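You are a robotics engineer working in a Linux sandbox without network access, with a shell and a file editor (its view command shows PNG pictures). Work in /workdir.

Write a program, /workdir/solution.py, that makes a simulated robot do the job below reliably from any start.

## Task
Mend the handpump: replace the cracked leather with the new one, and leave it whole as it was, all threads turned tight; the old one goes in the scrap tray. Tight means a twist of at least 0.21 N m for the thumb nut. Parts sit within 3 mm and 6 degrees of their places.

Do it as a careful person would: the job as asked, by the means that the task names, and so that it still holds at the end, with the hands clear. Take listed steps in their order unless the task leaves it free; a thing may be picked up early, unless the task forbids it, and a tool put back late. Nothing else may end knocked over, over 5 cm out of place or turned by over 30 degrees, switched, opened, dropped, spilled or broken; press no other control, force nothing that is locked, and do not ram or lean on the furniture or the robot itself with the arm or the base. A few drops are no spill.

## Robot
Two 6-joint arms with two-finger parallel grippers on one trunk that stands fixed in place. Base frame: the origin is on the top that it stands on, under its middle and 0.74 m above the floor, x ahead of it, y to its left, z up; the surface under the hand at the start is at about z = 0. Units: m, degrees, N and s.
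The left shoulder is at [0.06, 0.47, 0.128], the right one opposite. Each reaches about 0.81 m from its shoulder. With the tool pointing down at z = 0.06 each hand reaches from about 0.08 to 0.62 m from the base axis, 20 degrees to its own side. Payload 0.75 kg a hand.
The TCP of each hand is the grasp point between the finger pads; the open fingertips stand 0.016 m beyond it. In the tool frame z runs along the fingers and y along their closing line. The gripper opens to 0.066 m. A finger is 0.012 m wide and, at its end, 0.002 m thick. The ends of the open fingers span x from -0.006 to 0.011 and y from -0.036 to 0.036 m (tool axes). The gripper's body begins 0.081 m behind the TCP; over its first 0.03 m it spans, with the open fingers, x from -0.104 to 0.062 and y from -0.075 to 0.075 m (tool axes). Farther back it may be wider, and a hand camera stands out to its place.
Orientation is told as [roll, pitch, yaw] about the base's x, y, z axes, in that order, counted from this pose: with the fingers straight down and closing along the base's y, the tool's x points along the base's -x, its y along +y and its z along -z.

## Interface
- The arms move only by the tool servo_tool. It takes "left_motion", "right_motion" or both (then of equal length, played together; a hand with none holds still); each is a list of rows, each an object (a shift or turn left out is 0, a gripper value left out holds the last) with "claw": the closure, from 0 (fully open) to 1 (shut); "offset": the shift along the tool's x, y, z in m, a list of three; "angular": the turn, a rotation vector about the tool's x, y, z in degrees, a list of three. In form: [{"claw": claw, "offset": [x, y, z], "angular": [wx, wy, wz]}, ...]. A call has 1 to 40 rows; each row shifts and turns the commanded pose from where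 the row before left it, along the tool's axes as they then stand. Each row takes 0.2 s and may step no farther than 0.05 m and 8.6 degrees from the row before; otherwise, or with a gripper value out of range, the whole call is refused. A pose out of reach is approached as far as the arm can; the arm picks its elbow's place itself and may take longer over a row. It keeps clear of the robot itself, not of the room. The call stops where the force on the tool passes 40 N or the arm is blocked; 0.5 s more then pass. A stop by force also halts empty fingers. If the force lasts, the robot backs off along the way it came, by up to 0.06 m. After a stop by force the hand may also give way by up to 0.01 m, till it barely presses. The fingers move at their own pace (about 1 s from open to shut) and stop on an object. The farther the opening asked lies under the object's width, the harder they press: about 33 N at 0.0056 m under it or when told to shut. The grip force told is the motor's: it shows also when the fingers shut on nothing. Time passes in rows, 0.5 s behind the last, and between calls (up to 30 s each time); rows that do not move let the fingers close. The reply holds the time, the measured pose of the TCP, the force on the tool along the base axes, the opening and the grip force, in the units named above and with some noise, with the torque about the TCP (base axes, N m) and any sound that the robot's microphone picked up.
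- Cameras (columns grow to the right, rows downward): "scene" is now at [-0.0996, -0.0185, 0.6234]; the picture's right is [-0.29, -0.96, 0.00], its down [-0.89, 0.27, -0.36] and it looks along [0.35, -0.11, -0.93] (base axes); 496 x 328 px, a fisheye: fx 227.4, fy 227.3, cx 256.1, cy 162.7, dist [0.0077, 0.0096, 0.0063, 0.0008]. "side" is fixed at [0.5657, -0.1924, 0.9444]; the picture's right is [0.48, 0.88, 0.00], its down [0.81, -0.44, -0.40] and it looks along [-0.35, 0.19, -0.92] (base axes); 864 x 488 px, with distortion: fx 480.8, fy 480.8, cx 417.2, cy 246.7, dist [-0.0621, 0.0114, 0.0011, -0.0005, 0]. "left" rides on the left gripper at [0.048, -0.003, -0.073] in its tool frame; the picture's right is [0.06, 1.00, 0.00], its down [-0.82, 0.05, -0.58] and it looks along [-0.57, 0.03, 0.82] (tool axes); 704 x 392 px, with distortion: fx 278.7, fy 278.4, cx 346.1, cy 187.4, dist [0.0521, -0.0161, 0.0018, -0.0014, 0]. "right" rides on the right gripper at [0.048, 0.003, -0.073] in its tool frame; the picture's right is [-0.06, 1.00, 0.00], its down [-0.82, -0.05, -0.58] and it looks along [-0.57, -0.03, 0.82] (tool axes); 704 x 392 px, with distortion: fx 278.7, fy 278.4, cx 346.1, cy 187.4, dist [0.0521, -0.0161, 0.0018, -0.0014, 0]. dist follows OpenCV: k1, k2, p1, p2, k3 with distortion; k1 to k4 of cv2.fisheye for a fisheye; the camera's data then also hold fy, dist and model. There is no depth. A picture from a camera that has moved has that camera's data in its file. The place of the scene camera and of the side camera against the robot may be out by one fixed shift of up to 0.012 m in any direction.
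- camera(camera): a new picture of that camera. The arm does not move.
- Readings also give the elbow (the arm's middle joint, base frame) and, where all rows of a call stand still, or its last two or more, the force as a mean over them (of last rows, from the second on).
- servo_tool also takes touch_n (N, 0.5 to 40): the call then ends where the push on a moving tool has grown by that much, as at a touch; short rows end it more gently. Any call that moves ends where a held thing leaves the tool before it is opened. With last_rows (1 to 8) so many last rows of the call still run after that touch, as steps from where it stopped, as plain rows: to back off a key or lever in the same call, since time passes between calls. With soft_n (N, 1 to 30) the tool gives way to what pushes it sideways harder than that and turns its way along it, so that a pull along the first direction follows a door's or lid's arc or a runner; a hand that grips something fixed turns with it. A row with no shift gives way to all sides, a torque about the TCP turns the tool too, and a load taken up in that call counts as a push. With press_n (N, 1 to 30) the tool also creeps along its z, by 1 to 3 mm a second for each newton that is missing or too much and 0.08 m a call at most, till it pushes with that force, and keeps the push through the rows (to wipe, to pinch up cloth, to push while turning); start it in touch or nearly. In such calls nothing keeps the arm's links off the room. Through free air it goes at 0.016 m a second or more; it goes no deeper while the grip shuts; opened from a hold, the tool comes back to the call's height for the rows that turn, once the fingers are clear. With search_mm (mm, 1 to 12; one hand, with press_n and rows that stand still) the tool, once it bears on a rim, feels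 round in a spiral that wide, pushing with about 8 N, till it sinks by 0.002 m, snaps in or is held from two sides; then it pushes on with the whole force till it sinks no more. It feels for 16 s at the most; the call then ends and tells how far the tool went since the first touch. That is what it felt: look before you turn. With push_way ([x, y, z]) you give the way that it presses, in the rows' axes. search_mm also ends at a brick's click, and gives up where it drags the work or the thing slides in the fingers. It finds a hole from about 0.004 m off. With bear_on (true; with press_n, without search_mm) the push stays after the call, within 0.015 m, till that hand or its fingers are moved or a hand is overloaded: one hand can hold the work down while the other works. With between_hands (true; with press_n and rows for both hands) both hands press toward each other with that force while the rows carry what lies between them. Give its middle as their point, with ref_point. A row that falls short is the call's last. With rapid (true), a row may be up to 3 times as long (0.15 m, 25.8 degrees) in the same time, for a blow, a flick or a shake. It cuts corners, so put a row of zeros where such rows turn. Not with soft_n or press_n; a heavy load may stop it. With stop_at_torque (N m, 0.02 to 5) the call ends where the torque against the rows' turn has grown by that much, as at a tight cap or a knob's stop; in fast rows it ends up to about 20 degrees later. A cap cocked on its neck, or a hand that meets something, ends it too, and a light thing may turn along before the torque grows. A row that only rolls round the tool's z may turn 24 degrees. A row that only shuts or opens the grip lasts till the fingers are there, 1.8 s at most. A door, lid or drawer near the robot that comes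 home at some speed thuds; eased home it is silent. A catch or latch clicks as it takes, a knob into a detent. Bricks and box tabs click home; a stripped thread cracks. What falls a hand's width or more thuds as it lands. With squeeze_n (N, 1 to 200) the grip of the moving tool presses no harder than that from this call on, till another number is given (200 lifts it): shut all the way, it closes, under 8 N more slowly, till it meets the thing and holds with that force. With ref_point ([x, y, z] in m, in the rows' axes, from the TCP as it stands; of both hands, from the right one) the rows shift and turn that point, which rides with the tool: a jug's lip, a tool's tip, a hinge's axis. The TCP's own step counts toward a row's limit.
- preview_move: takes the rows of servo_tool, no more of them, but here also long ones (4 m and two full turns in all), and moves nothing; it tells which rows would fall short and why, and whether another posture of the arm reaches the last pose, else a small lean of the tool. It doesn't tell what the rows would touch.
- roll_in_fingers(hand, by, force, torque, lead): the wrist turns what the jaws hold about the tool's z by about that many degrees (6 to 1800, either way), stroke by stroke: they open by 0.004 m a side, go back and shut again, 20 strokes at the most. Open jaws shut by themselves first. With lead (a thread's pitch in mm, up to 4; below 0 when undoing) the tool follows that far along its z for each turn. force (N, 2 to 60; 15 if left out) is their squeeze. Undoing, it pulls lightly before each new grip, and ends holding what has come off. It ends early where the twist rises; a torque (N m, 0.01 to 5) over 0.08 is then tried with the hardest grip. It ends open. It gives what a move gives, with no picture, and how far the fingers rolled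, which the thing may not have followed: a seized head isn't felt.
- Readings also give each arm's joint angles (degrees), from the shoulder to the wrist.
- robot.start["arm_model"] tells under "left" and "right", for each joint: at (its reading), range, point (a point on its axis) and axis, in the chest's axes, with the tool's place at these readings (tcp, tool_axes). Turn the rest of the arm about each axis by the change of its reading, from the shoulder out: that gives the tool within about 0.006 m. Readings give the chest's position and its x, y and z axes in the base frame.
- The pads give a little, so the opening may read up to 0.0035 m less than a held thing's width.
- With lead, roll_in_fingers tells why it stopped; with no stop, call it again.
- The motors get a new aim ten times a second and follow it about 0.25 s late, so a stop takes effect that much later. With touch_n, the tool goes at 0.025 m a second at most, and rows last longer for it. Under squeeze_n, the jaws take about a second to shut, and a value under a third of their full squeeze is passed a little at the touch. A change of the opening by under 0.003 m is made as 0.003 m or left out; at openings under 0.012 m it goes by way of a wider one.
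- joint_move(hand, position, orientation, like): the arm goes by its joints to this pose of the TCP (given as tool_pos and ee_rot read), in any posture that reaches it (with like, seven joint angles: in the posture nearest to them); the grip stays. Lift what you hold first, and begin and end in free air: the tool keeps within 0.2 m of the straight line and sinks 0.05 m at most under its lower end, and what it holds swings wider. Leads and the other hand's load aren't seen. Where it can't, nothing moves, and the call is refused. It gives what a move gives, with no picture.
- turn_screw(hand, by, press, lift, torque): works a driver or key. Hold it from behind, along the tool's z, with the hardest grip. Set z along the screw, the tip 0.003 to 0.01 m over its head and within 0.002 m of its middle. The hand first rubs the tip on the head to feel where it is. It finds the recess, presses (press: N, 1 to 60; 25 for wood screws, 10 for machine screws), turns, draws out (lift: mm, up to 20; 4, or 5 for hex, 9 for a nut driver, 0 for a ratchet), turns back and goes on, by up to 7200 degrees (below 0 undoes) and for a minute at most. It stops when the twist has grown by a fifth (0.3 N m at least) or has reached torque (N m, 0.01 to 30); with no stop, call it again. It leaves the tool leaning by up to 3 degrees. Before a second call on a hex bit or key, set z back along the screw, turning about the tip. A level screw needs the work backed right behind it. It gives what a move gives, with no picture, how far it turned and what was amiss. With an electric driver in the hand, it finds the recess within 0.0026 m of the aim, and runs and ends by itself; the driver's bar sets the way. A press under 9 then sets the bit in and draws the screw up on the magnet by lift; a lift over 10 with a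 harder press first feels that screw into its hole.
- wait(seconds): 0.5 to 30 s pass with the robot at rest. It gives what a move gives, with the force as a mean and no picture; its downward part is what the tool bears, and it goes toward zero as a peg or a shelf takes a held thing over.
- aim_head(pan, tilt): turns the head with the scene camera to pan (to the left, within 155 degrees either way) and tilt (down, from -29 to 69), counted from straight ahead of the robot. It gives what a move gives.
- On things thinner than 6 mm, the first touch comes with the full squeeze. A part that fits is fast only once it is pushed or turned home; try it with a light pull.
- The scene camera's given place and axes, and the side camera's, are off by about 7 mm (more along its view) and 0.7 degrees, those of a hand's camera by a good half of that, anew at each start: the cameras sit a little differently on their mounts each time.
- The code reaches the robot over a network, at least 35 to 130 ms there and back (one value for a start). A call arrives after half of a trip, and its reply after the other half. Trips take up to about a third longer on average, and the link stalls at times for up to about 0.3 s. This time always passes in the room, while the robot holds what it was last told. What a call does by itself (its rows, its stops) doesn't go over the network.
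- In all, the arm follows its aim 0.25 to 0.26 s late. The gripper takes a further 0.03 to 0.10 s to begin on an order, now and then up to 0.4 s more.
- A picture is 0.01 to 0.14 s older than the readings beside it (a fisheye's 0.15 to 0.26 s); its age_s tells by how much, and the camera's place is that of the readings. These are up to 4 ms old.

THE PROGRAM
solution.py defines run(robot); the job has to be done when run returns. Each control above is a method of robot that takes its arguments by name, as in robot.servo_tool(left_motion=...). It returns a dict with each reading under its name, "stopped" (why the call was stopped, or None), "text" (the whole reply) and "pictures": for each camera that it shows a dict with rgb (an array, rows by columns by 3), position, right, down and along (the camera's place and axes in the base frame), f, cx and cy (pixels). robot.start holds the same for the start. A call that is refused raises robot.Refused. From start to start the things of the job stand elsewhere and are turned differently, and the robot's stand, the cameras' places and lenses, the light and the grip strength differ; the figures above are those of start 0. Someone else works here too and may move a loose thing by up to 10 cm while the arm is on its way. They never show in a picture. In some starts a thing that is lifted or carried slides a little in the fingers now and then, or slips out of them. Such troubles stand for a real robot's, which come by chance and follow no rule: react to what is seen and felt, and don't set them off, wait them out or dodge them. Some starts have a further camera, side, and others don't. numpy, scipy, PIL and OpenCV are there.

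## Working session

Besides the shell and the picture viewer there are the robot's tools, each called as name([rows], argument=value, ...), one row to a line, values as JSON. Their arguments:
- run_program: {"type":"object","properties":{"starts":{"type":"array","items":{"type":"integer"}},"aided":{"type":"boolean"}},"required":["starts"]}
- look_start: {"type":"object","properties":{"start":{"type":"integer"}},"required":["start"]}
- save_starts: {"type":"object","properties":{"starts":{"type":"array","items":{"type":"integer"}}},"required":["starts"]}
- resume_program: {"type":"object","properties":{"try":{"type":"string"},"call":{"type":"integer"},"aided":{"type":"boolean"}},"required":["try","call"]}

Start 0 reads:
clock: 0.0
left_tool_pos: [0.2804, 0.0761, 0.3139]
left_ee_rot: [0.7, 0.4, -0.1]
left_wrist_force: [-0.5, -0.8, -0.2]
left_ft_torque: [-0.04, 0.01, -0.01]
left_grip_width: 0.066
left_grasp_force: 0.1
left_joint angles: [60.8, 28.0, 0.0, 32.2, 0.0, 120.5, 60.7]
left_elbow: [0.1549, 0.301, 0.3647]
right_tool_pos: [0.2586, -0.1306, 0.315]
right_ee_rot: [-0.4, 0.4, 0.1]
right_wrist_force: [-0.1, -0.2, 0.2]
right_ft_torque: [-0.03, 0.0, 0.02]
right_grip_width: 0.066
right_grasp_force: 0.0
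right_joint angles: [59.6, 10.5, 0.0, 59.5, 0.2, 110.5, 59.4]
right_elbow: [0.117, -0.372, 0.4121]
chest position: [0.0002, 0.0001, 0.1279]
chest axes: [[1.0, -0.0004, 0.0], [0.0004, 1.0, 0.0], [0.0, 0.0, 1.0]]
head pan, tilt: [-17.0, 68.8]
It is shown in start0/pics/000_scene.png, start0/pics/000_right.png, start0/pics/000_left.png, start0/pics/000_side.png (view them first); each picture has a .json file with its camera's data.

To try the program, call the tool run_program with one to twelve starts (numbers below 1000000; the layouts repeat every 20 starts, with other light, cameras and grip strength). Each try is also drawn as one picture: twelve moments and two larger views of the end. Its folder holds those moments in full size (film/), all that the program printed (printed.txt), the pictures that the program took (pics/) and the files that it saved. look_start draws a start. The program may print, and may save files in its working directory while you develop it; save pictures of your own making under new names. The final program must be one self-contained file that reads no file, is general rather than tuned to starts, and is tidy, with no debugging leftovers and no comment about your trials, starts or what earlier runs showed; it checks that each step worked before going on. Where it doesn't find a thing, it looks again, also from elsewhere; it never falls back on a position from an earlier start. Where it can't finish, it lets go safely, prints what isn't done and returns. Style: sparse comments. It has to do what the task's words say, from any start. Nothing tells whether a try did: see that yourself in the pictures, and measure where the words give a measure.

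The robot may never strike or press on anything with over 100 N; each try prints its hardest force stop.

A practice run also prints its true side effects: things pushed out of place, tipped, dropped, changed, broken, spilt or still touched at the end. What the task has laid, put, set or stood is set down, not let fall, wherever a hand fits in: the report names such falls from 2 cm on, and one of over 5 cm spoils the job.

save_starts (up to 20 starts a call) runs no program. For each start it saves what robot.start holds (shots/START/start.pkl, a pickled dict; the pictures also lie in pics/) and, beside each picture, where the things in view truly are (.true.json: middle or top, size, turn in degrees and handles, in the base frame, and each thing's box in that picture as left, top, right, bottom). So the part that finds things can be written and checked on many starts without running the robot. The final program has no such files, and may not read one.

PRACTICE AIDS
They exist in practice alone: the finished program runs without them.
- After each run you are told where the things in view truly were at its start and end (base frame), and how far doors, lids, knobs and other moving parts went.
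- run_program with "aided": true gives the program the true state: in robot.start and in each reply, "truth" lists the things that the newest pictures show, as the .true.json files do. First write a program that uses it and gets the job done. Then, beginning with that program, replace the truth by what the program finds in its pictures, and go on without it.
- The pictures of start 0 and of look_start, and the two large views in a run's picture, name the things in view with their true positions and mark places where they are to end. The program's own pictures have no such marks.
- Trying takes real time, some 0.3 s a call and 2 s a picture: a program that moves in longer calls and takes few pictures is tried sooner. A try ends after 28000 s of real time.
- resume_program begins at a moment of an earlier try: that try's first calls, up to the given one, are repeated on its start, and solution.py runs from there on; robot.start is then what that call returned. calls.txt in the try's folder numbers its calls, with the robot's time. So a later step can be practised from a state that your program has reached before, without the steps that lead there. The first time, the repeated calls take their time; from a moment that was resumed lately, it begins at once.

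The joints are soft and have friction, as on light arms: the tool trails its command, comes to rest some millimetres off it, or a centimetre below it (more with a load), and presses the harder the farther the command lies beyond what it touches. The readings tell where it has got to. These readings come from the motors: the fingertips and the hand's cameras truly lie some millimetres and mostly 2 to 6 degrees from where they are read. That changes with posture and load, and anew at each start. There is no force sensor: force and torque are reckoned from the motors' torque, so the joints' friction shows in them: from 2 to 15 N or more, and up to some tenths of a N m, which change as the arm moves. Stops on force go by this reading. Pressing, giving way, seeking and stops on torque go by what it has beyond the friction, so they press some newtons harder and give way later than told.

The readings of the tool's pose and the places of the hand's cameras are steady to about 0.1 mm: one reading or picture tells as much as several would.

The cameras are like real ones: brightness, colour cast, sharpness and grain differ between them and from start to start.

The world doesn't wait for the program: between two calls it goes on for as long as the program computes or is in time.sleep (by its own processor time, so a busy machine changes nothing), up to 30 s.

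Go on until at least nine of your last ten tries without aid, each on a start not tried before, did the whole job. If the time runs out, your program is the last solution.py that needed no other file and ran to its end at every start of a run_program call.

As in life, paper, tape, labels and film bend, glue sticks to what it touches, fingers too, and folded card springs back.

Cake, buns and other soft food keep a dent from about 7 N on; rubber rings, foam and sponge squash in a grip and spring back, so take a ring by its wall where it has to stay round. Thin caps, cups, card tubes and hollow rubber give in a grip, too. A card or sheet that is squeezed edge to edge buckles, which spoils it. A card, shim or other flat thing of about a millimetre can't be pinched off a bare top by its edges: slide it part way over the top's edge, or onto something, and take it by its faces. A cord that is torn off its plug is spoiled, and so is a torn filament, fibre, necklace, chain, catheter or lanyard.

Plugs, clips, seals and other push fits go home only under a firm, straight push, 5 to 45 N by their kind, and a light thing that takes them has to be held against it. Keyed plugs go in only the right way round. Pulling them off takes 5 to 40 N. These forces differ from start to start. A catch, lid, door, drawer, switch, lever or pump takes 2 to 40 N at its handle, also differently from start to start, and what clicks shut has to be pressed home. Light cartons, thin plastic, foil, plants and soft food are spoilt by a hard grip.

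```bash
cd /workdir; ls -laR . | head -50; for f in start0/pics/*.json; do echo $f; cat $f; echo; done; nproc; free -g; python3 -c "import cv2, scipy, numpy; print(cv2.__version__, scipy.__version__, numpy.__version__)"; pip list 2>/dev/null
```

```text
.:
total 16
drwxr-xr-x  4 agent agent 4096 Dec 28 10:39 .
drwxr-xr-x 22 root  root  4096 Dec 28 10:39 ..
drwxr-xr-x  2 agent agent 4096 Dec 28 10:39 pics
drwxr-xr-x  3 agent agent 4096 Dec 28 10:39 start0

./pics:
total 8
drwxr-xr-x 2 agent agent 4096 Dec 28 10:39 .
drwxr-xr-x 4 agent agent 4096 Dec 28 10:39 ..

./start0:
total 12
drwxr-xr-x 3 agent agent 4096 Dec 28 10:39 .
drwxr-xr-x 4 agent agent 4096 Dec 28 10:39 ..
drwxr-xr-x 2 agent agent 4096 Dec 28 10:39 pics

./start0/pics:
total 1692
drwxr-xr-x 2 agent agent   4096 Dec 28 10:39 .
drwxr-xr-x 3 agent agent   4096 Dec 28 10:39 ..
-rw-r--r-- 1 agent agent    275 Jan  1  1970 000_left.json
-rw-r--r-- 1 agent agent 383969 Jan  1  1970 000_left.png
-rw-r--r-- 1 agent agent    279 Jan  1  1970 000_right.json
-rw-r--r-- 1 agent agent 400216 Jan  1  1970 000_right.png
-rw-r--r-- 1 agent agent    273 Jan  1  1970 000_scene.json
-rw-r--r-- 1 agent agent 282005 Jan  1  1970 000_scene.png
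-rw-r--r-- 1 agent agent    276 Jan  1  1970 000_side.json
-rw-r--r-- 1 agent agent 635200 Jan  1  1970 000_side.png
start0/pics/000_left.json
{"position": [0.2332, 0.0719, 0.3869], "right": [-0.058, 0.9982, 0.0129], "down": [0.8199, 0.0404, 0.571], "along": [0.5695, 0.0437, -0.8209], "f": 278.7, "cx": 346.1, "cy": 187.4, "fy": 278.4, "dist": [0.0521, -0.0161, 0.0018, -0.0014, 0], "model": "radial", "age_s": 0.032}
start0/pics/000_right.json
{"position": [0.2122, -0.1269, 0.3888], "right": [0.0574, 0.9983, -0.0061], "down": [0.8203, -0.0438, 0.5702], "along": [0.5689, -0.0378, -0.8215], "f": 278.7, "cx": 346.1, "cy": 187.4, "fy": 278.4, "dist": [0.0521, -0.0161, 0.0018, -0.0014, 0], "model": "radial", "age_s": 0.04}
start0/pics/000_scene.json
{"position": [-0.0996, -0.0185, 0.6234], "right": [-0.2933, -0.956, 0.0], "down": [-0.891, 0.2734, -0.3624], "along": [0.3464, -0.1063, -0.932], "f": 227.4, "cx": 256.1, "cy": 162.7, "fy": 227.3, "dist": [0.0077, 0.0096, 0.0063, 0.0008], "model": "fisheye", "age_s": 0.175}
start0/pics/000_side.json
{"position": [0.5657, -0.1924, 0.9444], "right": [0.4762, 0.8793, 0.0], "down": [0.8076, -0.4373, -0.3958], "along": [-0.348, 0.1885, -0.9184], "f": 480.8, "cx": 417.2, "cy": 246.7, "fy": 480.8, "dist": [-0.0621, 0.0114, 0.0011, -0.0005, 0], "model": "radial", "age_s": 0.068}
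2
               total        used        free      shared  buff/cache   available
Mem:               3           0           3           0           0           3
Swap:              0           0           0
4.12.0 1.16.1 2.3.5
```

View /workdir/start0/pics/000_scene.png

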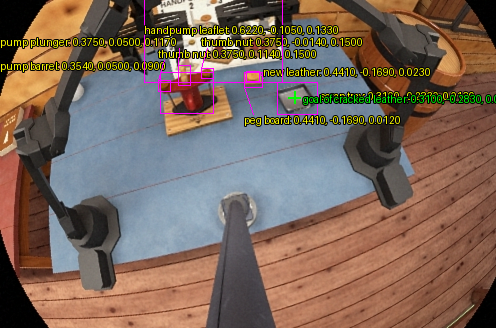

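View /workdir/start0/pics/000_side.png

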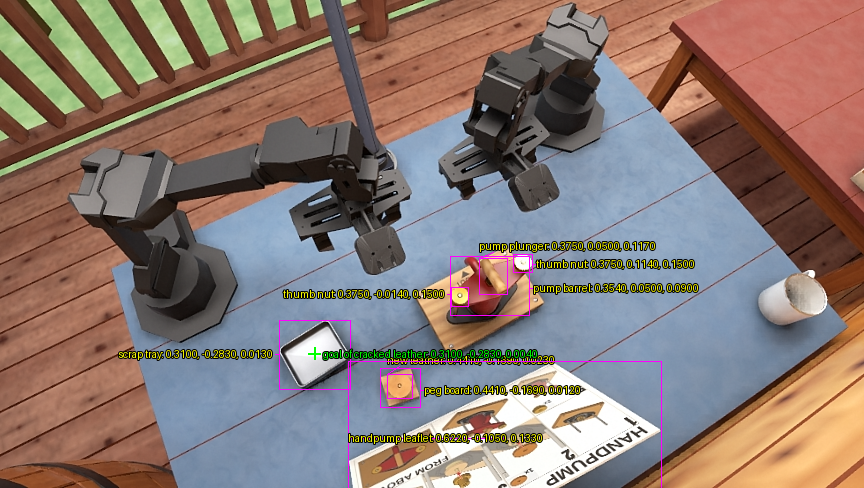

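View /workdir/start0/pics/000_left.png

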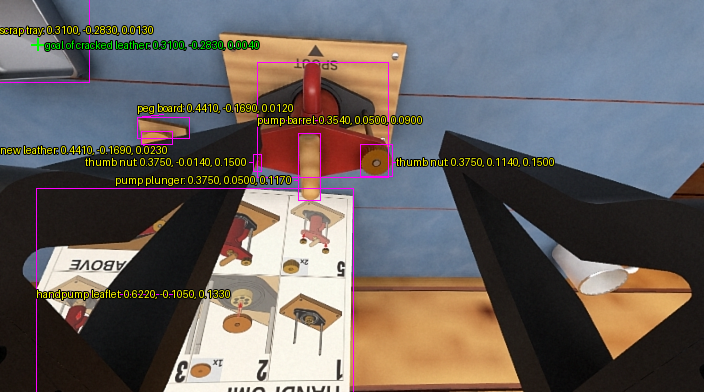

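View /workdir/start0/pics/000_right.png

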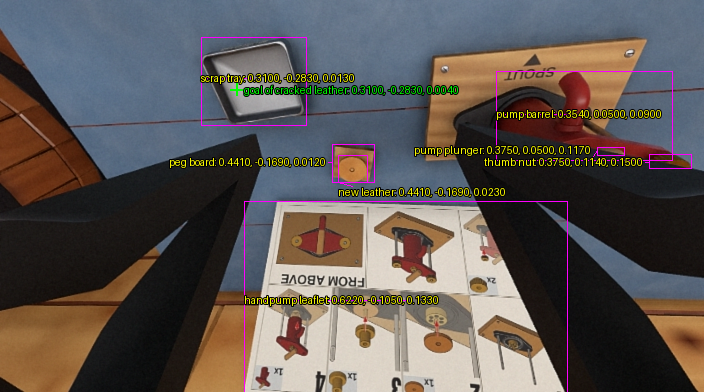

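save_starts(starts=[0,1,2,3,4,5,6,7,8,9,10,11,12,13,14,15,16,17,18,19])

```text
shots/0: start.pkl, pics/000_scene.true.json, pics/000_right.true.json, pics/000_left.true.json, pics/000_side.true.json
shots/1: start.pkl, pics/000_scene.true.json, pics/000_right.true.json, pics/000_left.true.json, pics/000_side.true.json
shots/2: start.pkl, pics/000_scene.true.json, pics/000_right.true.json, pics/000_left.true.json, pics/000_side.true.json
shots/3: start.pkl, pics/000_scene.true.json, pics/000_right.true.json, pics/000_left.true.json, pics/000_side.true.json
shots/4: start.pkl, pics/000_scene.true.json, pics/000_right.true.json, pics/000_left.true.json, pics/000_side.true.json
shots/5: start.pkl, pics/000_scene.true.json, pics/000_right.true.json, pics/000_left.true.json, pics/000_side.true.json
shots/6: start.pkl, pics/000_scene.true.json, pics/000_right.true.json, pics/000_left.true.json, pics/000_side.true.json
shots/7: start.pkl, pics/000_scene.true.json, pics/000_right.true.json, pics/000_left.true.json, pics/000_side.true.json
shots/8: start.pkl, pics/000_scene.true.json, pics/000_right.true.json, pics/000_left.true.json, pics/000_side.true.json
shots/9: start.pkl, pics/000_scene.true.json, pics/000_right.true.json, pics/000_left.true.json, pics/000_side.true.json
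shots/10: start.pkl, pics/000_scene.true.json, pics/000_right.true.json, pics/000_left.true.json, pics/000_side.true.json
shots/11: start.pkl, pics/000_scene.true.json, pics/000_right.true.json, pics/000_left.true.json, pics/000_side.true.json
shots/12: start.pkl, pics/000_scene.true.json, pics/000_right.true.json, pics/000_left.true.json, pics/000_side.true.json
shots/13: start.pkl, pics/000_scene.true.json, pics/000_right.true.json, pics/000_left.true.json, pics/000_side.true.json
shots/14: start.pkl, pics/000_scene.true.json, pics/000_right.true.json, pics/000_left.true.json, pics/000_side.true.json
shots/15: start.pkl, pics/000_scene.true.json, pics/000_right.true.json, pics/000_left.true.json, pics/000_side.true.json
shots/16: start.pkl, pics/000_scene.true.json, pics/000_right.true.json, pics/000_left.true.json, pics/000_side.true.json
shots/17: start.pkl, pics/000_scene.true.json, pics/000_right.true.json, pics/000_left.true.json, pics/000_side.true.json
shots/18: start.pkl, pics/000_scene.true.json, pics/000_right.true.json, pics/000_left.true.json, pics/000_side.true.json
shots/19: start.pkl, pics/000_scene.true.json, pics/000_right.true.json, pics/000_left.true.json, pics/000_side.true.json
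```

```bash
cd /workdir; cat shots/0/pics/000_side.true.json; echo; cat shots/0/pics/000_right.true.json; echo; ls shots/*/pics | head -40; python3 -c "
import pickle
d=pickle.load(open('shots/0/start.pkl','rb'))
for k,v in d.items():
    if k=='pictures':
        for c,p in v.items(): print(c,{a:(b if a!='rgb' else b.shape) for a,b in p.items()})
    else: print(k,repr(v))
"
```

```text
{"time_s": 0.0, "things": [{"name": "new leather", "centre": [0.441, -0.169, 0.023], "size": [0.044, 0.044, 0.005], "yaw": -101.0, "tilt": 0, "foot_top_z": [0.02, 0.025], "box": [387, 374, 412, 398]}, {"name": "pump barrel", "centre": [0.354, 0.05, 0.09], "size": [0.158, 0.105, 0.12], "yaw": -90.0, "tilt": 0, "foot_top_z": [0.03, 0.15], "box": [450, 256, 529, 315]}, {"name": "thumb nut", "centre": [0.375, 0.114, 0.15], "size": [0.03, 0.03, 0.016], "yaw": -90.0, "tilt": 0, "foot_top_z": [0.142, 0.158], "box": [513, 254, 532, 272]}, {"name": "thumb nut", "centre": [0.375, -0.014, 0.15], "size": [0.03, 0.03, 0.016], "yaw": -90.0, "tilt": 0, "foot_top_z": [0.142, 0.158], "box": [451, 287, 468, 306]}, {"name": "lift pump scrap", "top": [0.31, -0.283, 0.004], "size": [0.104, 0.084], "yaw": -85.0}, {"name": "pump plunger", "centre": [0.375, 0.05, 0.117], "handles": [[0.375, 0.05, 0.17]], "moves": "slides", "axis": [0.0, 0.0, 1.0], "now": -0.0, "shut_open": [0.0, 0.04], "box": [479, 258, 507, 294]}, {"name": "scrap tray", "centre": [0.31, -0.283, 0.013], "size": [0.11, 0.09, 0.026], "yaw": -85.0, "tilt": 0, "foot_top_z": [0.0, 0.026], "box": [279, 320, 350, 389]}, {"name": "peg board", "centre": [0.441, -0.169, 0.012], "size": [0.06, 0.056, 0.024], "yaw": -101.0, "tilt": 0, "foot_top_z": [0.0, 0.024], "box": [380, 368, 420, 407]}, {"name": "handpump leaflet", "centre": [0.622, -0.105, 0.133],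 "size": [0.42, 0.193, 0.265], "yaw": -94.0, "tilt": 0, "foot_top_z": [0.0, 0.265], "box": [348, 361, 661, 511]}]}
{"time_s": 0.0, "things": [{"name": "new leather", "centre": [0.441, -0.169, 0.023], "size": [0.044, 0.044, 0.005], "yaw": -101.0, "tilt": 0, "foot_top_z": [0.02, 0.025], "box": [338, 155, 367, 182]}, {"name": "pump barrel", "centre": [0.354, 0.05, 0.09], "size": [0.158, 0.105, 0.12], "yaw": -90.0, "tilt": 0, "foot_top_z": [0.03, 0.15], "box": [496, 71, 672, 160]}, {"name": "thumb nut", "centre": [0.375, 0.114, 0.15], "size": [0.03, 0.03, 0.016], "yaw": -90.0, "tilt": 0, "foot_top_z": [0.142, 0.158], "box": [649, 154, 691, 168]}, {"name": "thumb nut", "centre": [0.375, -0.014, 0.15], "size": [0.03, 0.03, 0.016], "yaw": -90.0, "tilt": 0, "foot_top_z": [0.142, 0.158]}, {"name": "lift pump scrap", "top": [0.31, -0.283, 0.004], "size": [0.104, 0.084], "yaw": -85.0}, {"name": "pump plunger", "centre": [0.375, 0.05, 0.117], "handles": [[0.375, 0.05, 0.17]], "moves": "slides", "axis": [0.0, 0.0, 1.0], "now": -0.0, "shut_open": [0.0, 0.04], "box": [597, 147, 624, 155]}, {"name": "scrap tray", "centre": [0.31, -0.283, 0.013], "size": [0.11, 0.09, 0.026], "yaw": -85.0, "tilt": 0, "foot_top_z": [0.0, 0.026], "box": [201, 37, 306, 125]}, {"name": "peg board", "centre": [0.441, -0.169, 0.012], "size": [0.06, 0.056, 0.024], "yaw": -101.0, "tilt": 0, "foot_top_z": [0.0, 0.024], "box": [332, 144, 374, 182]}, {"name": "handpump leaflet", "centre": [0.622, -0.105, 0.133], "size": [0.42, 0.193, 0.265], "yaw": -94.0, "tilt": 0, "foot_top_z": [0.0, 0.265], "box": [244, 201, 567, 397]}]}
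shots/0/pics:
000_left.json
000_left.png
000_left.true.json
000_right.json
000_right.png
000_right.true.json
000_scene.json
000_scene.png
000_scene.true.json
000_side.json
000_side.png
000_side.true.json

shots/1/pics:
000_left.json
000_left.png
000_left.true.json
000_right.json
000_right.png
000_right.true.json
000_scene.json
000_scene.png
000_scene.true.json
000_side.json
000_side.png
000_side.true.json

shots/10/pics:
000_left.json
000_left.png
000_left.true.json
000_right.json
000_right.png
000_right.true.json
000_scene.json
000_scene.png
000_scene.true.json
000_side.json
000_side.png
stopped None
text 'clock: 0.0\nleft_tool_pos: [0.2804, 0.0761, 0.3139]\nleft_ee_rot: [0.7, 0.4, -0.1]\nleft_wrist_force: [-0.5, -0.8, -0.2]\nleft_ft_torque: [-0.04, 0.01, -0.01]\nleft_grip_width: 0.066\nleft_grasp_force: 0.1\nleft_joint angles: [60.8, 28.0, 0.0, 32.2, 0.0, 120.5, 60.7]\nleft_elbow: [0.1549, 0.301, 0.3647]\nright_tool_pos: [0.2586, -0.1306, 0.315]\nright_ee_rot: [-0.4, 0.4, 0.1]\nright_wrist_force: [-0.1, -0.2, 0.2]\nright_ft_torque: [-0.03, 0.0, 0.02]\nright_grip_width: 0.066\nright_grasp_force: 0.0\nright_joint angles: [59.6, 10.5, 0.0, 59.5, 0.2, 110.5, 59.4]\nright_elbow: [0.117, -0.372, 0.4121]\nchest position: [0.0002, 0.0001, 0.1279]\nchest axes: [[1.0, -0.0004, 0.0], [0.0004, 1.0, 0.0], [0.0, 0.0, 1.0]]\nhead pan, tilt: [-17.0, 68.8]'
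clock 0.0
left_tool_pos [0.2804, 0.0761, 0.3139]
left_ee_rot [0.7, 0.4, -0.1]
left_wrist_force [-0.5, -0.8, -0.2]
left_ft_torque [-0.04, 0.01, -0.01]
left_grip_width 0.066
left_grasp_force 0.1
left_joint angles [60.8, 28.0, 0.0, 32.2, 0.0, 120.5, 60.7]
left_elbow [0.1549, 0.301, 0.3647]
right_tool_pos [0.2586, -0.1306, 0.315]
right_ee_rot [-0.4, 0.4, 0.1]
right_wrist_force [-0.1, -0.2, 0.2]
right_ft_torque [-0.03, 0.0, 0.02]
right_grip_width 0.066
right_grasp_force 0.0
right_joint angles [59.6, 10.5, 0.0, 59.5, 0.2, 110.5, 59.4]
right_elbow [0.117, -0.372, 0.4121]
chest position [0.0002, 0.0001, 0.1279]
chest axes [[1.0, -0.0004, 0.0], [0.0004, 1.0, 0.0], [0.0, 0.0, 1.0]]
head pan, tilt [-17.0, 68.8]
scene {'position': array([-0.0996, -0.0185,  0.6234]), 'right': array([-0.2933, -0.956 ,  0.    ]), 'down': array([-0.891 ,  0.2734, -0.3624]), 'along': array([ 0.3464, -0.1063, -0.932 ]), 'f': 227.4, 'cx': 256.1, 'cy': 162.7, 'fy': 227.3, 'dist': array([0.0077, 0.0096, 0.0063, 0.0008]), 'model': 'fisheye', 'age_s': 0.175, 'rgb': (328, 496, 3)}
right {'position': array([ 0.2122, -0.1269,  0.3888]), 'right': array([ 0.0574,  0.9983, -0.0061]), 'down': array([ 0.8203, -0.0438,  0.5702]), 'along': array([ 0.5689, -0.0378, -0.8215]), 'f': 278.7, 'cx': 346.1, 'cy': 187.4, 'fy': 278.4, 'dist': array([ 0.0521, -0.0161,  0.0018, -0.0014,  0.    ]), 'model': 'radial', 'age_s': 0.04, 'rgb': (392, 704, 3)}
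left {'position': array([0.2332, 0.0719, 0.3869]), 'right': array([-0.058 ,  0.9982,  0.0129]), 'down': array([0.8199, 0.0404, 0.571 ]), 'along': array([ 0.5695,  0.0437, -0.8209]), 'f': 278.7, 'cx': 346.1, 'cy': 187.4, 'fy': 278.4, 'dist': array([ 0.0521, -0.0161,  0.0018, -0.0014,  0.    ]), 'model': 'radial', 'age_s': 0.032, 'rgb': (392, 704, 3)}
side {'position': array([ 0.5657, -0.1924,  0.9444]), 'right': array([0.4762, 0.8793, 0.    ]), 'down': array([ 0.8076, -0.4373, -0.3958]), 'along': array([-0.348 ,  0.1885, -0.9184]), 'f': 480.8, 'cx': 417.2, 'cy': 246.7, 'fy': 480.8, 'dist': array([-0.0621,  0.0114,  0.0011, -0.0005,  0.    ]), 'model': 'radial', 'age_s': 0.068, 'rgb': (488, 864, 3)}
arm_model {'left': {'at': [60.77, 28.04, 0.01, 32.23, 0.02, 120.52, 60.67], 'range': [[-175.0, 175.0], [-104.0, 70.0], [0.0, 0.0], [2.0, 178.0], [-175.0, 175.0], [-105.0, 126.0], [-175.0, 175.0]], 'point': [[0.06, 0.47, -0.048], [0.06, 0.47, 0.0], [0.06, 0.47, 0.0], [0.1545, 0.3011, 0.2368], [0.2393, 0.1495, 0.336], [0.2818, 0.0737, 0.3856], [0.281, 0.075, 0.2808]], 'axis': [[0.0, 0.0, -1.0], [0.8727, 0.4883, 0.0], [0.0, 0.0, 0.0], [0.8727, 0.4883, 0.0], [-0.4241, 0.7578, -0.4959], [0.8728, 0.4881, -0.0003], [0.0071, -0.0119, 0.9999]], 'slides': [False, False, False, False, False, False, False], 'tcp': [0.2804, 0.0761, 0.1859], 'tool_axes': [[-1.0, 0.0011, 0.0063], [0.0011, 0.9999, 0.0119], [-0.0063, 0.0119, -0.9999]]}, 'right': {'at': [59.58, 10.49, 0.0, 59.52, 0.18, 110.54, 59.42], 'range': [[-175.0, 175.0], [-104.0, 70.0], [0.0, 0.0], [2.0, 178.0], [-175.0, 175.0], [-105.0, 126.0], [-175.0, 175.0]], 'point': [[0.06, -0.47, -0.048], [0.06, -0.47, 0.0], [0.06, -0.47, 0.0], [0.1173, -0.3724, 0.2842], [0.2125, -0.2103, 0.3526], [0.26, -0.1293, 0.3868], [0.2593, -0.13, 0.282]], 'axis':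 [[0.0, 0.0, 1.0], [-0.8624, 0.5063, 0.0], [0.0, 0.0, 0.0], [-0.8624, 0.5063, 0.0], [0.4758, 0.8104, 0.3419], [-0.8629, 0.5054, 0.0029], [-0.0074, -0.0068, -1.0]], 'slides': [False, False, False, False, False, False, False], 'tcp': [0.2586, -0.1307, 0.187], 'tool_axes': [[-1.0, -0.003, 0.0066], [-0.0031, 1.0, -0.0068], [-0.0066, -0.0068, -1.0]]}}
```

```bash
cd /workdir; python3 -c "
import pickle, json, glob
for s in range(20):
    d=pickle.load(open(f'shots/{s}/start.pkl','rb'))
    th={}
    for f in glob.glob(f'shots/{s}/pics/*.true.json'):
        for t in json.load(open(f))['things']:
            k=(t['name'],tuple(t.get('centre',t.get('top'))))
            th[k]=t
    print('START',s,d['left_tool_pos'],d['right_tool_pos'],d['chest position'],d['head pan, tilt'],{c:p['rgb'].shape[:2] for c,p in d['pictures'].items()}, d['pictures']['scene']['position'], d['arm_model']['left']['point'][0])
    for k in sorted(th):
        t=th[k]
        print('   ',k,t.get('size'),t.get('yaw'))
"
```

```text
START 0 [0.2804, 0.0761, 0.3139] [0.2586, -0.1306, 0.315] [0.0002, 0.0001, 0.1279] [-17.0, 68.8] {'scene': (328, 496), 'right': (392, 704), 'left': (392, 704), 'side': (488, 864)} [-0.0996 -0.0185  0.6234] [0.06, 0.47, -0.048]
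    ('handpump leaflet', (0.622, -0.105, 0.133)) [0.42, 0.193, 0.265] -94.0
    ('lift pump scrap', (0.31, -0.283, 0.004)) [0.104, 0.084] -85.0
    ('new leather', (0.441, -0.169, 0.023)) [0.044, 0.044, 0.005] -101.0
    ('peg board', (0.441, -0.169, 0.012)) [0.06, 0.056, 0.024] -101.0
    ('pump barrel', (0.354, 0.05, 0.09)) [0.158, 0.105, 0.12] -90.0
    ('pump plunger', (0.375, 0.05, 0.117)) None None
    ('scrap tray', (0.31, -0.283, 0.013)) [0.11, 0.09, 0.026] -85.0
    ('thumb nut', (0.375, -0.014, 0.15)) [0.03, 0.03, 0.016] -90.0
    ('thumb nut', (0.375, 0.114, 0.15)) [0.03, 0.03, 0.016] -90.0
START 1 [0.3014, 0.1862, 0.3152] [0.2781, -0.084, 0.3133] [0.0001, 0.0, 0.1279] [-20.6, 49.1] {'scene': (328, 496), 'right': (392, 704), 'left': (392, 704), 'side': (488, 864)} [-0.0748 -0.0319  0.65  ] [0.06, 0.47, -0.048]
    ('handpump leaflet', (0.452, -0.259, 0.133)) [0.42, 0.193, 0.265] -97.0
    ('lift pump scrap', (0.145, -0.215, 0.004)) [0.104, 0.084] -68.0
    ('new leather', (0.278, -0.088, 0.023)) [0.044, 0.044, 0.005] -93.0
    ('peg board', (0.278, -0.088, 0.012)) [0.06, 0.056, 0.024] -93.0
    ('pump barrel', (0.254, 0.1, 0.09)) [0.158, 0.105, 0.12] -90.0
    ('pump plunger', (0.275, 0.1, 0.117)) None None
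    ('scrap tray', (0.145, -0.215, 0.013)) [0.11, 0.09, 0.026] -68.0
    ('thumb nut', (0.275, 0.036, 0.15)) [0.03, 0.03, 0.016] -90.0
    ('thumb nut', (0.275, 0.164, 0.15)) [0.03, 0.03, 0.016] -90.0
START 2 [0.3022, 0.1866, 0.3153] [0.2807, -0.0742, 0.3133] [-0.0, -0.0002, 0.1277] [-26.6, 68.8] {'scene': (328, 496), 'right': (392, 704), 'left': (392, 704), 'side': (488, 864)} [-0.1035 -0.0283  0.6234] [0.06, 0.47, -0.048]
    ('handpump leaflet', (0.44, -0.199, 0.133)) [0.42, 0.193, 0.265] -104.0
    ('lift pump scrap', (0.222, -0.252, 0.004)) [0.104, 0.084] -96.0
    ('new leather', (0.212, -0.077, 0.023)) [0.044, 0.044, 0.005] -121.0
    ('peg board', (0.212, -0.077, 0.012)) [0.06, 0.056, 0.024] -121.0
    ('pump barrel', (0.204, 0.1, 0.09)) [0.158, 0.105, 0.12] -90.0
    ('pump plunger', (0.225, 0.1, 0.117)) None None
    ('scrap tray', (0.222, -0.252, 0.013)) [0.11, 0.09, 0.026] -96.0
    ('thumb nut', (0.225, 0.036, 0.15)) [0.03, 0.03, 0.016] -90.0
    ('thumb nut', (0.225, 0.164, 0.15)) [0.03, 0.03, 0.016] -90.0
START 3 [0.3109, 0.1704, 0.3145] [0.3006, -0.47, 0.3264] [-0.0002, 0.0, 0.128] [25.6, 65.2] {'scene': (328, 496), 'right': (392, 704), 'left': (392, 704), 'side': (488, 864)} [-0.0978  0.0299  0.6275] [0.06, 0.47, -0.048]
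    ('handpump leaflet', (0.513, -0.139, 0.133)) [0.42, 0.193, 0.265] -102.0
    ('lift pump scrap', (0.128, -0.118, 0.004)) [0.104, 0.084] -74.0
    ('new leather', (0.253, -0.145, 0.023)) [0.044, 0.044, 0.005] -70.0
    ('peg board', (0.253, -0.145, 0.012)) [0.06, 0.056, 0.024] -70.0
    ('pump barrel', (0.254, 0.1, 0.09)) [0.158, 0.105, 0.12] -90.0
    ('pump plunger', (0.275, 0.1, 0.117)) None None
    ('thumb nut', (0.275, 0.036, 0.15)) [0.03, 0.03, 0.016] -90.0
    ('thumb nut', (0.275, 0.164, 0.15)) [0.03, 0.03, 0.016] -90.0
START 4 [0.2775, 0.0857, 0.3141] [0.2608, -0.1282, 0.314] [0.0001, 0.0001, 0.1279] [-37.5, 52.0] {'scene': (328, 496), 'right': (392, 704), 'left': (392, 704), 'side': (488, 864)} [-0.0905 -0.0533  0.6456] [0.06, 0.47, -0.048]
    ('handpump leaflet', (0.486, -0.3, 0.133)) [0.42, 0.193, 0.265] -80.0
    ('lift pump scrap', (0.234, -0.282, 0.004)) [0.104, 0.084] -83.0
    ('new leather', (0.307, -0.149, 0.023)) [0.044, 0.044, 0.005] -91.0
    ('peg board', (0.307, -0.149, 0.012)) [0.06, 0.056, 0.024] -91.0
    ('pump barrel', (0.254, 0.05, 0.09)) [0.158, 0.105, 0.12] -90.0
    ('pump plunger', (0.275, 0.05, 0.117)) None None
    ('scrap tray', (0.234, -0.282, 0.013)) [0.11, 0.09, 0.026] -83.0
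    ('thumb nut', (0.275, -0.014, 0.15)) [0.03, 0.03, 0.016] -90.0
    ('thumb nut', (0.275, 0.114, 0.15)) [0.03, 0.03, 0.016] -90.0
START 5 [0.2588, 0.1317, 0.3147] [0.2758, -0.0906, 0.3137] [-0.0001, -0.0, 0.1279] [-29.5, 58.0] {'scene': (328, 496), 'right': (392, 704), 'left': (392, 704), 'side': (488, 864)} [-0.0908 -0.0392  0.6368] [0.06, 0.47, -0.048]
    ('handpump leaflet', (0.455, -0.056, 0.133)) [0.42, 0.193, 0.265] -108.0
    ('lift pump scrap', (0.115, -0.245, 0.004)) [0.104, 0.084] -96.0
    ('new leather', (0.229, -0.095, 0.023)) [0.044, 0.044, 0.005] -107.0
    ('peg board', (0.229, -0.095, 0.012)) [0.06, 0.056, 0.024] -107.0
    ('pump barrel', (0.204, 0.1, 0.09)) [0.158, 0.105, 0.12] -90.0
    ('pump plunger', (0.225, 0.1, 0.117)) None None
    ('scrap tray', (0.115, -0.245, 0.013)) [0.11, 0.09, 0.026] -96.0
    ('thumb nut', (0.225, 0.036, 0.15)) [0.03, 0.03, 0.016] -90.0
    ('thumb nut', (0.225, 0.164, 0.15)) [0.03, 0.03, 0.016] -90.0
START 6 [0.2703, 0.1067, 0.3149] [0.2577, -0.1336, 0.315] [0.0002, 0.0001, 0.1279] [-3.8, 68.7] {'scene': (328, 496), 'right': (392, 704), 'left': (392, 704), 'side': (488, 864)} [-0.0969 -0.0041  0.6234] [0.06, 0.47, -0.048]
    ('handpump leaflet', (0.637, -0.142, 0.133)) [0.42, 0.193, 0.265] -82.0
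    ('lift pump scrap', (0.317, -0.278, 0.004)) [0.104, 0.084] -102.0
    ('new leather', (0.419, -0.126, 0.023)) [0.044, 0.044, 0.005] -76.0
    ('peg board', (0.419, -0.126, 0.012)) [0.06, 0.056, 0.024] -76.0
    ('pump barrel', (0.354, 0.05, 0.09)) [0.158, 0.105, 0.12] -90.0
    ('pump plunger', (0.375, 0.05, 0.117)) None None
    ('scrap tray', (0.317, -0.278, 0.013)) [0.11, 0.09, 0.026] -102.0
    ('thumb nut', (0.375, -0.014, 0.15)) [0.03, 0.03, 0.016] -90.0
    ('thumb nut', (0.375, 0.114, 0.15)) [0.03, 0.03, 0.016] -90.0
START 7 [0.2599, 0.1298, 0.3141] [0.3003, -0.4704, 0.3263] [0.0001, 0.0001, 0.1281] [-20.4, 68.8] {'scene': (328, 496), 'right': (392, 704), 'left': (392, 704), 'side': (488, 864)} [-0.1008 -0.022   0.6234] [0.06, 0.47, -0.048]
    ('handpump leaflet', (0.515, -0.185, 0.133)) [0.42, 0.193, 0.265] -105.0
    ('lift pump scrap', (0.26, -0.241, 0.004)) [0.104, 0.084] -69.0
    ('new leather', (0.197, -0.085, 0.023)) [0.044, 0.044, 0.005] -51.0
    ('peg board', (0.197, -0.085, 0.012)) [0.06, 0.056, 0.024] -51.0
    ('pump barrel', (0.254, 0.1, 0.09)) [0.158, 0.105, 0.12] -90.0
    ('pump plunger', (0.275, 0.1, 0.117)) None None
    ('scrap tray', (0.26, -0.241, 0.013)) [0.11, 0.09, 0.026] -69.0
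    ('thumb nut', (0.275, 0.036, 0.15)) [0.03, 0.03, 0.016] -90.0
    ('thumb nut', (0.275, 0.164, 0.15)) [0.03, 0.03, 0.016] -90.0
START 8 [0.258, 0.1331, 0.3139] [0.2771, -0.0862, 0.3136] [0.0002, 0.0001, 0.1279] [3.4, 64.1] {'scene': (328, 496), 'right': (392, 704), 'left': (392, 704), 'side': (488, 864)} [-0.0895  0.0042  0.6289] [0.06, 0.47, -0.048]
    ('handpump leaflet', (0.501, -0.259, 0.133)) [0.42, 0.193, 0.265] -86.0
    ('lift pump scrap', (0.302, -0.259, 0.004)) [0.104, 0.084] -87.0
    ('new leather', (0.285, -0.072, 0.023)) [0.044, 0.044, 0.005] -115.0
    ('peg board', (0.285, -0.072, 0.012)) [0.06, 0.056, 0.024] -115.0
    ('pump barrel', (0.254, 0.1, 0.09)) [0.158, 0.105, 0.12] -90.0
    ('pump plunger', (0.275, 0.1, 0.117)) None None
    ('scrap tray', (0.302, -0.259, 0.013)) [0.11, 0.09, 0.026] -87.0
    ('thumb nut', (0.275, 0.036, 0.15)) [0.03, 0.03, 0.016] -90.0
    ('thumb nut', (0.275, 0.164, 0.15)) [0.03, 0.03, 0.016] -90.0
START 9 [0.3, 0.1897, 0.3149] [0.3005, -0.47, 0.3261] [0.0001, -0.0002, 0.128] [-27.2, 68.3] {'scene': (328, 496), 'right': (392, 704), 'left': (392, 704), 'side': (488, 864)} [-0.1032 -0.0293  0.6238] [0.06, 0.47, -0.048]
    ('handpump leaflet', (0.409, -0.058, 0.133)) [0.42, 0.193, 0.265] -92.0
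    ('lift pump scrap', (0.214, -0.237, 0.004)) [0.104, 0.084] -125.0
    ('new leather', (0.246, -0.068, 0.023)) [0.044, 0.044, 0.005] -68.0
    ('peg board', (0.246, -0.068, 0.012)) [0.06, 0.056, 0.024] -68.0
    ('pump barrel', (0.154, 0.1, 0.09)) [0.158, 0.105, 0.12] -90.0
    ('pump plunger', (0.175, 0.1, 0.117)) None None
    ('scrap tray', (0.214, -0.237, 0.013)) [0.11, 0.09, 0.026] -125.0
    ('thumb nut', (0.175, 0.036, 0.15)) [0.03, 0.03, 0.016] -90.0
    ('thumb nut', (0.175, 0.164, 0.15)) [0.03, 0.03, 0.016] -90.0
START 10 [0.2706, 0.1051, 0.3143] [0.3068, -0.178, 0.3149] [0.0001, 0.0004, 0.1278] [-22.4, 57.1] {'scene': (328, 496), 'right': (392, 704), 'left': (392, 704), 'side': (488, 864)} [-0.0853 -0.0308  0.6381] [0.06, 0.47, -0.048]
    ('handpump leaflet', (0.575, -0.299, 0.133)) [0.42, 0.193, 0.265] -96.0
    ('lift pump scrap', (0.368, -0.272, 0.004)) [0.104, 0.084] -102.0
    ('new leather', (0.308, -0.123, 0.023)) [0.044, 0.044, 0.005] -61.0
    ('peg board', (0.308, -0.123, 0.012)) [0.06, 0.056, 0.024] -61.0
    ('pump barrel', (0.304, 0.05, 0.09)) [0.158, 0.105, 0.12] -90.0
    ('pump plunger', (0.325, 0.05, 0.117)) None None
    ('scrap tray', (0.368, -0.272, 0.013)) [0.11, 0.09, 0.026] -102.0
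    ('thumb nut', (0.325, -0.014, 0.15)) [0.03, 0.03, 0.016] -90.0
    ('thumb nut', (0.325, 0.114, 0.15)) [0.03, 0.03, 0.016] -90.0
START 11 [0.2555, 0.1385, 0.315] [0.2815, -0.0718, 0.3139] [0.0001, -0.0001, 0.128] [-14.6, 68.8] {'scene': (328, 496), 'right': (392, 704), 'left': (392, 704), 'side': (488, 864)} [-0.0988 -0.016   0.6234] [0.06, 0.47, -0.048]
    ('handpump leaflet', (0.437, -0.222, 0.133)) [0.42, 0.193, 0.265] -73.0
    ('lift pump scrap', (0.138, -0.223, 0.004)) [0.104, 0.084] -89.0
    ('new leather', (0.222, -0.113, 0.023)) [0.044, 0.044, 0.005] -100.0
    ('peg board', (0.222, -0.113, 0.012)) [0.06, 0.056, 0.024] -100.0
    ('pump barrel', (0.204, 0.1, 0.09)) [0.158, 0.105, 0.12] -90.0
    ('pump plunger', (0.225, 0.1, 0.117)) None None
    ('scrap tray', (0.138, -0.223, 0.013)) [0.11, 0.09, 0.026] -89.0
    ('thumb nut', (0.225, 0.036, 0.15)) [0.03, 0.03, 0.016] -90.0
    ('thumb nut', (0.225, 0.164, 0.15)) [0.03, 0.03, 0.016] -90.0
START 12 [0.2827, 0.0687, 0.3139] [0.3037, -0.1828, 0.3148] [0.0, 0.0, 0.1281] [11.2, 68.8] {'scene': (328, 496), 'right': (392, 704), 'left': (392, 704), 'side': (488, 864)} [-0.098   0.0124  0.6234] [0.06, 0.47, -0.048]
    ('handpump leaflet', (0.507, -0.144, 0.133)) [0.42, 0.193, 0.265] -98.0
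    ('lift pump scrap', (0.261, -0.32, 0.004)) [0.104, 0.084] -113.0
    ('new leather', (0.303, -0.173, 0.023)) [0.044, 0.044, 0.005] -83.0
    ('peg board', (0.303, -0.173, 0.012)) [0.06, 0.056, 0.024] -83.0
    ('pump barrel', (0.254, 0.0, 0.09)) [0.158, 0.105, 0.12] -90.0
    ('pump plunger', (0.275, 0.0, 0.117)) None None
    ('scrap tray', (0.261, -0.32, 0.013)) [0.11, 0.09, 0.026] -113.0
    ('thumb nut', (0.275, -0.064, 0.15)) [0.03, 0.03, 0.016] -90.0
    ('thumb nut', (0.275, 0.064, 0.15)) [0.03, 0.03, 0.016] -90.0
START 13 [0.3008, 0.47, 0.3253] [0.3052, -0.1802, 0.3144] [0.0002, 0.0, 0.1279] [-21.9, 63.8] {'scene': (328, 496), 'right': (392, 704), 'left': (392, 704), 'side': (488, 864)} [-0.0941 -0.0264  0.6291] [0.06, 0.47, -0.048]
    ('enamel mug', (0.619, 0.557, 0.043)) [0.121, 0.082, 0.085] 110.0
    ('handpump leaflet', (0.526, -0.296, 0.133)) [0.42, 0.193, 0.265] -91.0
    ('lift pump scrap', (0.327, -0.378, 0.004)) [0.104, 0.084] -111.0
    ('new leather', (0.3, -0.222, 0.023)) [0.044, 0.044, 0.005] -108.0
    ('peg board', (0.3, -0.222, 0.012)) [0.06, 0.056, 0.024] -108.0
    ('pump barrel', (0.304, 0.0, 0.09)) [0.158, 0.105, 0.12] -90.0
    ('pump plunger', (0.325, 0.0, 0.117)) None None
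    ('scrap tray', (0.327, -0.378, 0.013)) [0.11, 0.09, 0.026] -111.0
    ('thumb nut', (0.325, -0.064, 0.15)) [0.03, 0.03, 0.016] -90.0
    ('thumb nut', (0.325, 0.064, 0.15)) [0.03, 0.03, 0.016] -90.0
START 14 [0.2594, 0.1304, 0.3139] [0.3003, -0.4701, 0.3266] [0.0002, -0.0, 0.1279] [-1.2, 48.8] {'scene': (328, 496), 'right': (392, 704), 'left': (392, 704), 'side': (488, 864)} [-0.0687 -0.0018  0.6506] [0.06, 0.47, -0.048]
    ('handpump leaflet', (0.46, -0.075, 0.133)) [0.42, 0.193, 0.265] -97.0
    ('lift pump scrap', (0.248, -0.233, 0.004)) [0.104, 0.084] -75.0
    ('new leather', (0.19, -0.099, 0.023)) [0.044, 0.044, 0.005] -60.0
    ('peg board', (0.19, -0.099, 0.012)) [0.06, 0.056, 0.024] -60.0
    ('pump barrel', (0.204, 0.1, 0.09)) [0.158, 0.105, 0.12] -90.0
    ('pump plunger', (0.225, 0.1, 0.117)) None None
    ('scrap tray', (0.248, -0.233, 0.013)) [0.11, 0.09, 0.026] -75.0
    ('thumb nut', (0.225, 0.036, 0.15)) [0.03, 0.03, 0.016] -90.0
    ('thumb nut', (0.225, 0.164, 0.15)) [0.03, 0.03, 0.016] -90.0
START 15 [0.2697, 0.2308, 0.3426] [0.3001, -0.4694, 0.3264] [0.0002, -0.0, 0.1279] [-25.5, 53.0] {'scene': (328, 496), 'right': (392, 704), 'left': (392, 704), 'side': (488, 864)} [-0.0821 -0.0371  0.644 ] [0.06, 0.47, -0.048]
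    ('handpump leaflet', (0.398, -0.128, 0.133)) [0.42, 0.193, 0.265] -77.0
    ('lift pump scrap', (0.172, -0.205, 0.004)) [0.104, 0.084] -172.0
    ('new leather', (0.18, -0.075, 0.023)) [0.044, 0.044, 0.005] -110.0
    ('pump barrel', (0.154, 0.1, 0.09)) [0.158, 0.105, 0.12] -90.0
    ('pump plunger', (0.175, 0.1, 0.117)) None None
    ('scrap tray', (0.172, -0.205, 0.013)) [0.11, 0.09, 0.026] -172.0
    ('thumb nut', (0.175, 0.036, 0.15)) [0.03, 0.03, 0.016] -90.0
    ('thumb nut', (0.175, 0.164, 0.15)) [0.03, 0.03, 0.016] -90.0
START 16 [0.3084, 0.1743, 0.3145] [0.2763, -0.0885, 0.3139] [-0.0001, -0.0001, 0.1279] [-14.2, 44.3] {'scene': (328, 496), 'right': (392, 704), 'left': (392, 704), 'side': (488, 864)} [-0.0666 -0.0236  0.658 ] [0.06, 0.47, -0.048]
    ('handpump leaflet', (0.527, -0.217, 0.133)) [0.42, 0.193, 0.265] -79.0
    ('lift pump scrap', (0.236, -0.267, 0.004)) [0.104, 0.084] -97.0
    ('new leather', (0.196, -0.078, 0.023)) [0.044, 0.044, 0.005] -79.0
    ('peg board', (0.196, -0.078, 0.012)) [0.06, 0.056, 0.024] -79.0
    ('pump barrel', (0.254, 0.1, 0.09)) [0.158, 0.105, 0.12] -90.0
    ('pump plunger', (0.275, 0.1, 0.117)) None None
    ('scrap tray', (0.236, -0.267, 0.013)) [0.11, 0.09, 0.026] -97.0
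    ('thumb nut', (0.275, 0.036, 0.15)) [0.03, 0.03, 0.016] -90.0
    ('thumb nut', (0.275, 0.164, 0.15)) [0.03, 0.03, 0.016] -90.0
START 17 [0.2567, 0.1365, 0.3148] [0.2773, -0.0863, 0.3132] [0.0, 0.0, 0.1279] [3.4, 60.1] {'scene': (328, 496), 'right': (392, 704), 'left': (392, 704), 'side': (488, 864)} [-0.0836  0.0046  0.6339] [0.06, 0.47, -0.048]
    ('handpump leaflet', (0.458, -0.272, 0.133)) [0.42, 0.193, 0.265] -85.0
    ('lift pump scrap', (0.27, -0.22, 0.004)) [0.104, 0.084] -103.0
    ('new leather', (0.21, -0.092, 0.023)) [0.044, 0.044, 0.005] -67.0
    ('peg board', (0.21, -0.092, 0.012)) [0.06, 0.056, 0.024] -67.0
    ('pump barrel', (0.254, 0.1, 0.09)) [0.158, 0.105, 0.12] -90.0
    ('pump plunger', (0.275, 0.1, 0.117)) None None
    ('scrap tray', (0.27, -0.22, 0.013)) [0.11, 0.09, 0.026] -103.0
    ('thumb nut', (0.275, 0.036, 0.15)) [0.03, 0.03, 0.016] -90.0
    ('thumb nut', (0.275, 0.164, 0.15)) [0.03, 0.03, 0.016] -90.0
START 18 [0.2828, 0.0676, 0.3135] [0.3061, -0.1787, 0.3149] [0.0001, -0.0001, 0.1278] [7.4, 62.4] {'scene': (328, 496), 'right': (392, 704), 'left': (392, 704), 'side': (488, 864)} [-0.0875  0.0094  0.631 ] [0.06, 0.47, -0.048]
    ('handpump leaflet', (0.436, -0.113, 0.133)) [0.42, 0.193, 0.265] -95.0
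    ('lift pump scrap', (0.256, -0.323, 0.004)) [0.104, 0.084] -94.0
    ('new leather', (0.182, -0.148, 0.023)) [0.044, 0.044, 0.005] -84.0
    ('peg board', (0.182, -0.148, 0.012)) [0.06, 0.056, 0.024] -84.0
    ('pump barrel', (0.204, 0.05, 0.09)) [0.158, 0.105, 0.12] -90.0
    ('pump plunger', (0.225, 0.05, 0.117)) None None
    ('scrap tray', (0.256, -0.323, 0.013)) [0.11, 0.09, 0.026] -94.0
    ('thumb nut', (0.225, -0.014, 0.15)) [0.03, 0.03, 0.016] -90.0
    ('thumb nut', (0.225, 0.114, 0.15)) [0.03, 0.03, 0.016] -90.0
START 19 [0.276, 0.0919, 0.3143] [0.284, -0.2119, 0.3149] [0.0, 0.0001, 0.128] [2.6, 68.8] {'scene': (328, 496), 'right': (392, 704), 'left': (392, 704), 'side': (488, 864)} [-0.0968  0.0029  0.6234] [0.06, 0.47, -0.048]
    ('handpump leaflet', (0.55, -0.206, 0.133)) [0.42, 0.193, 0.265] -86.0
    ('lift pump scrap', (0.351, -0.188, 0.004)) [0.104, 0.084] -154.0
    ('new leather', (0.219, -0.192, 0.023)) [0.044, 0.044, 0.005] -84.0
    ('peg board', (0.219, -0.192, 0.012)) [0.06, 0.056, 0.024] -84.0
    ('pump barrel', (0.254, 0.0, 0.09)) [0.158, 0.105, 0.12] -90.0
    ('pump plunger', (0.275, 0.0, 0.117)) None None
    ('scrap tray', (0.351, -0.188, 0.013)) [0.11, 0.09, 0.026] -154.0
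    ('thumb nut', (0.275, -0.064, 0.15)) [0.03, 0.03, 0.016] -90.0
    ('thumb nut', (0.275, 0.064, 0.15)) [0.03, 0.03, 0.016] -90.0
```

```bash
cd /workdir; mkdir -p tmp; python3 -c "
import cv2, numpy as np
for cam in ['scene','right','left']:
    ims=[cv2.resize(cv2.imread(f'shots/{s}/pics/000_{cam}.png'),(496,328) if cam=='scene' else (528,294)) for s in range(20)]
    cv2.imwrite(f'tmp/all_{cam}.png',np.vstack([np.hstack(ims[i*4:i*4+4]) for i in range(5)]))
"
```

```text
(no output)
```

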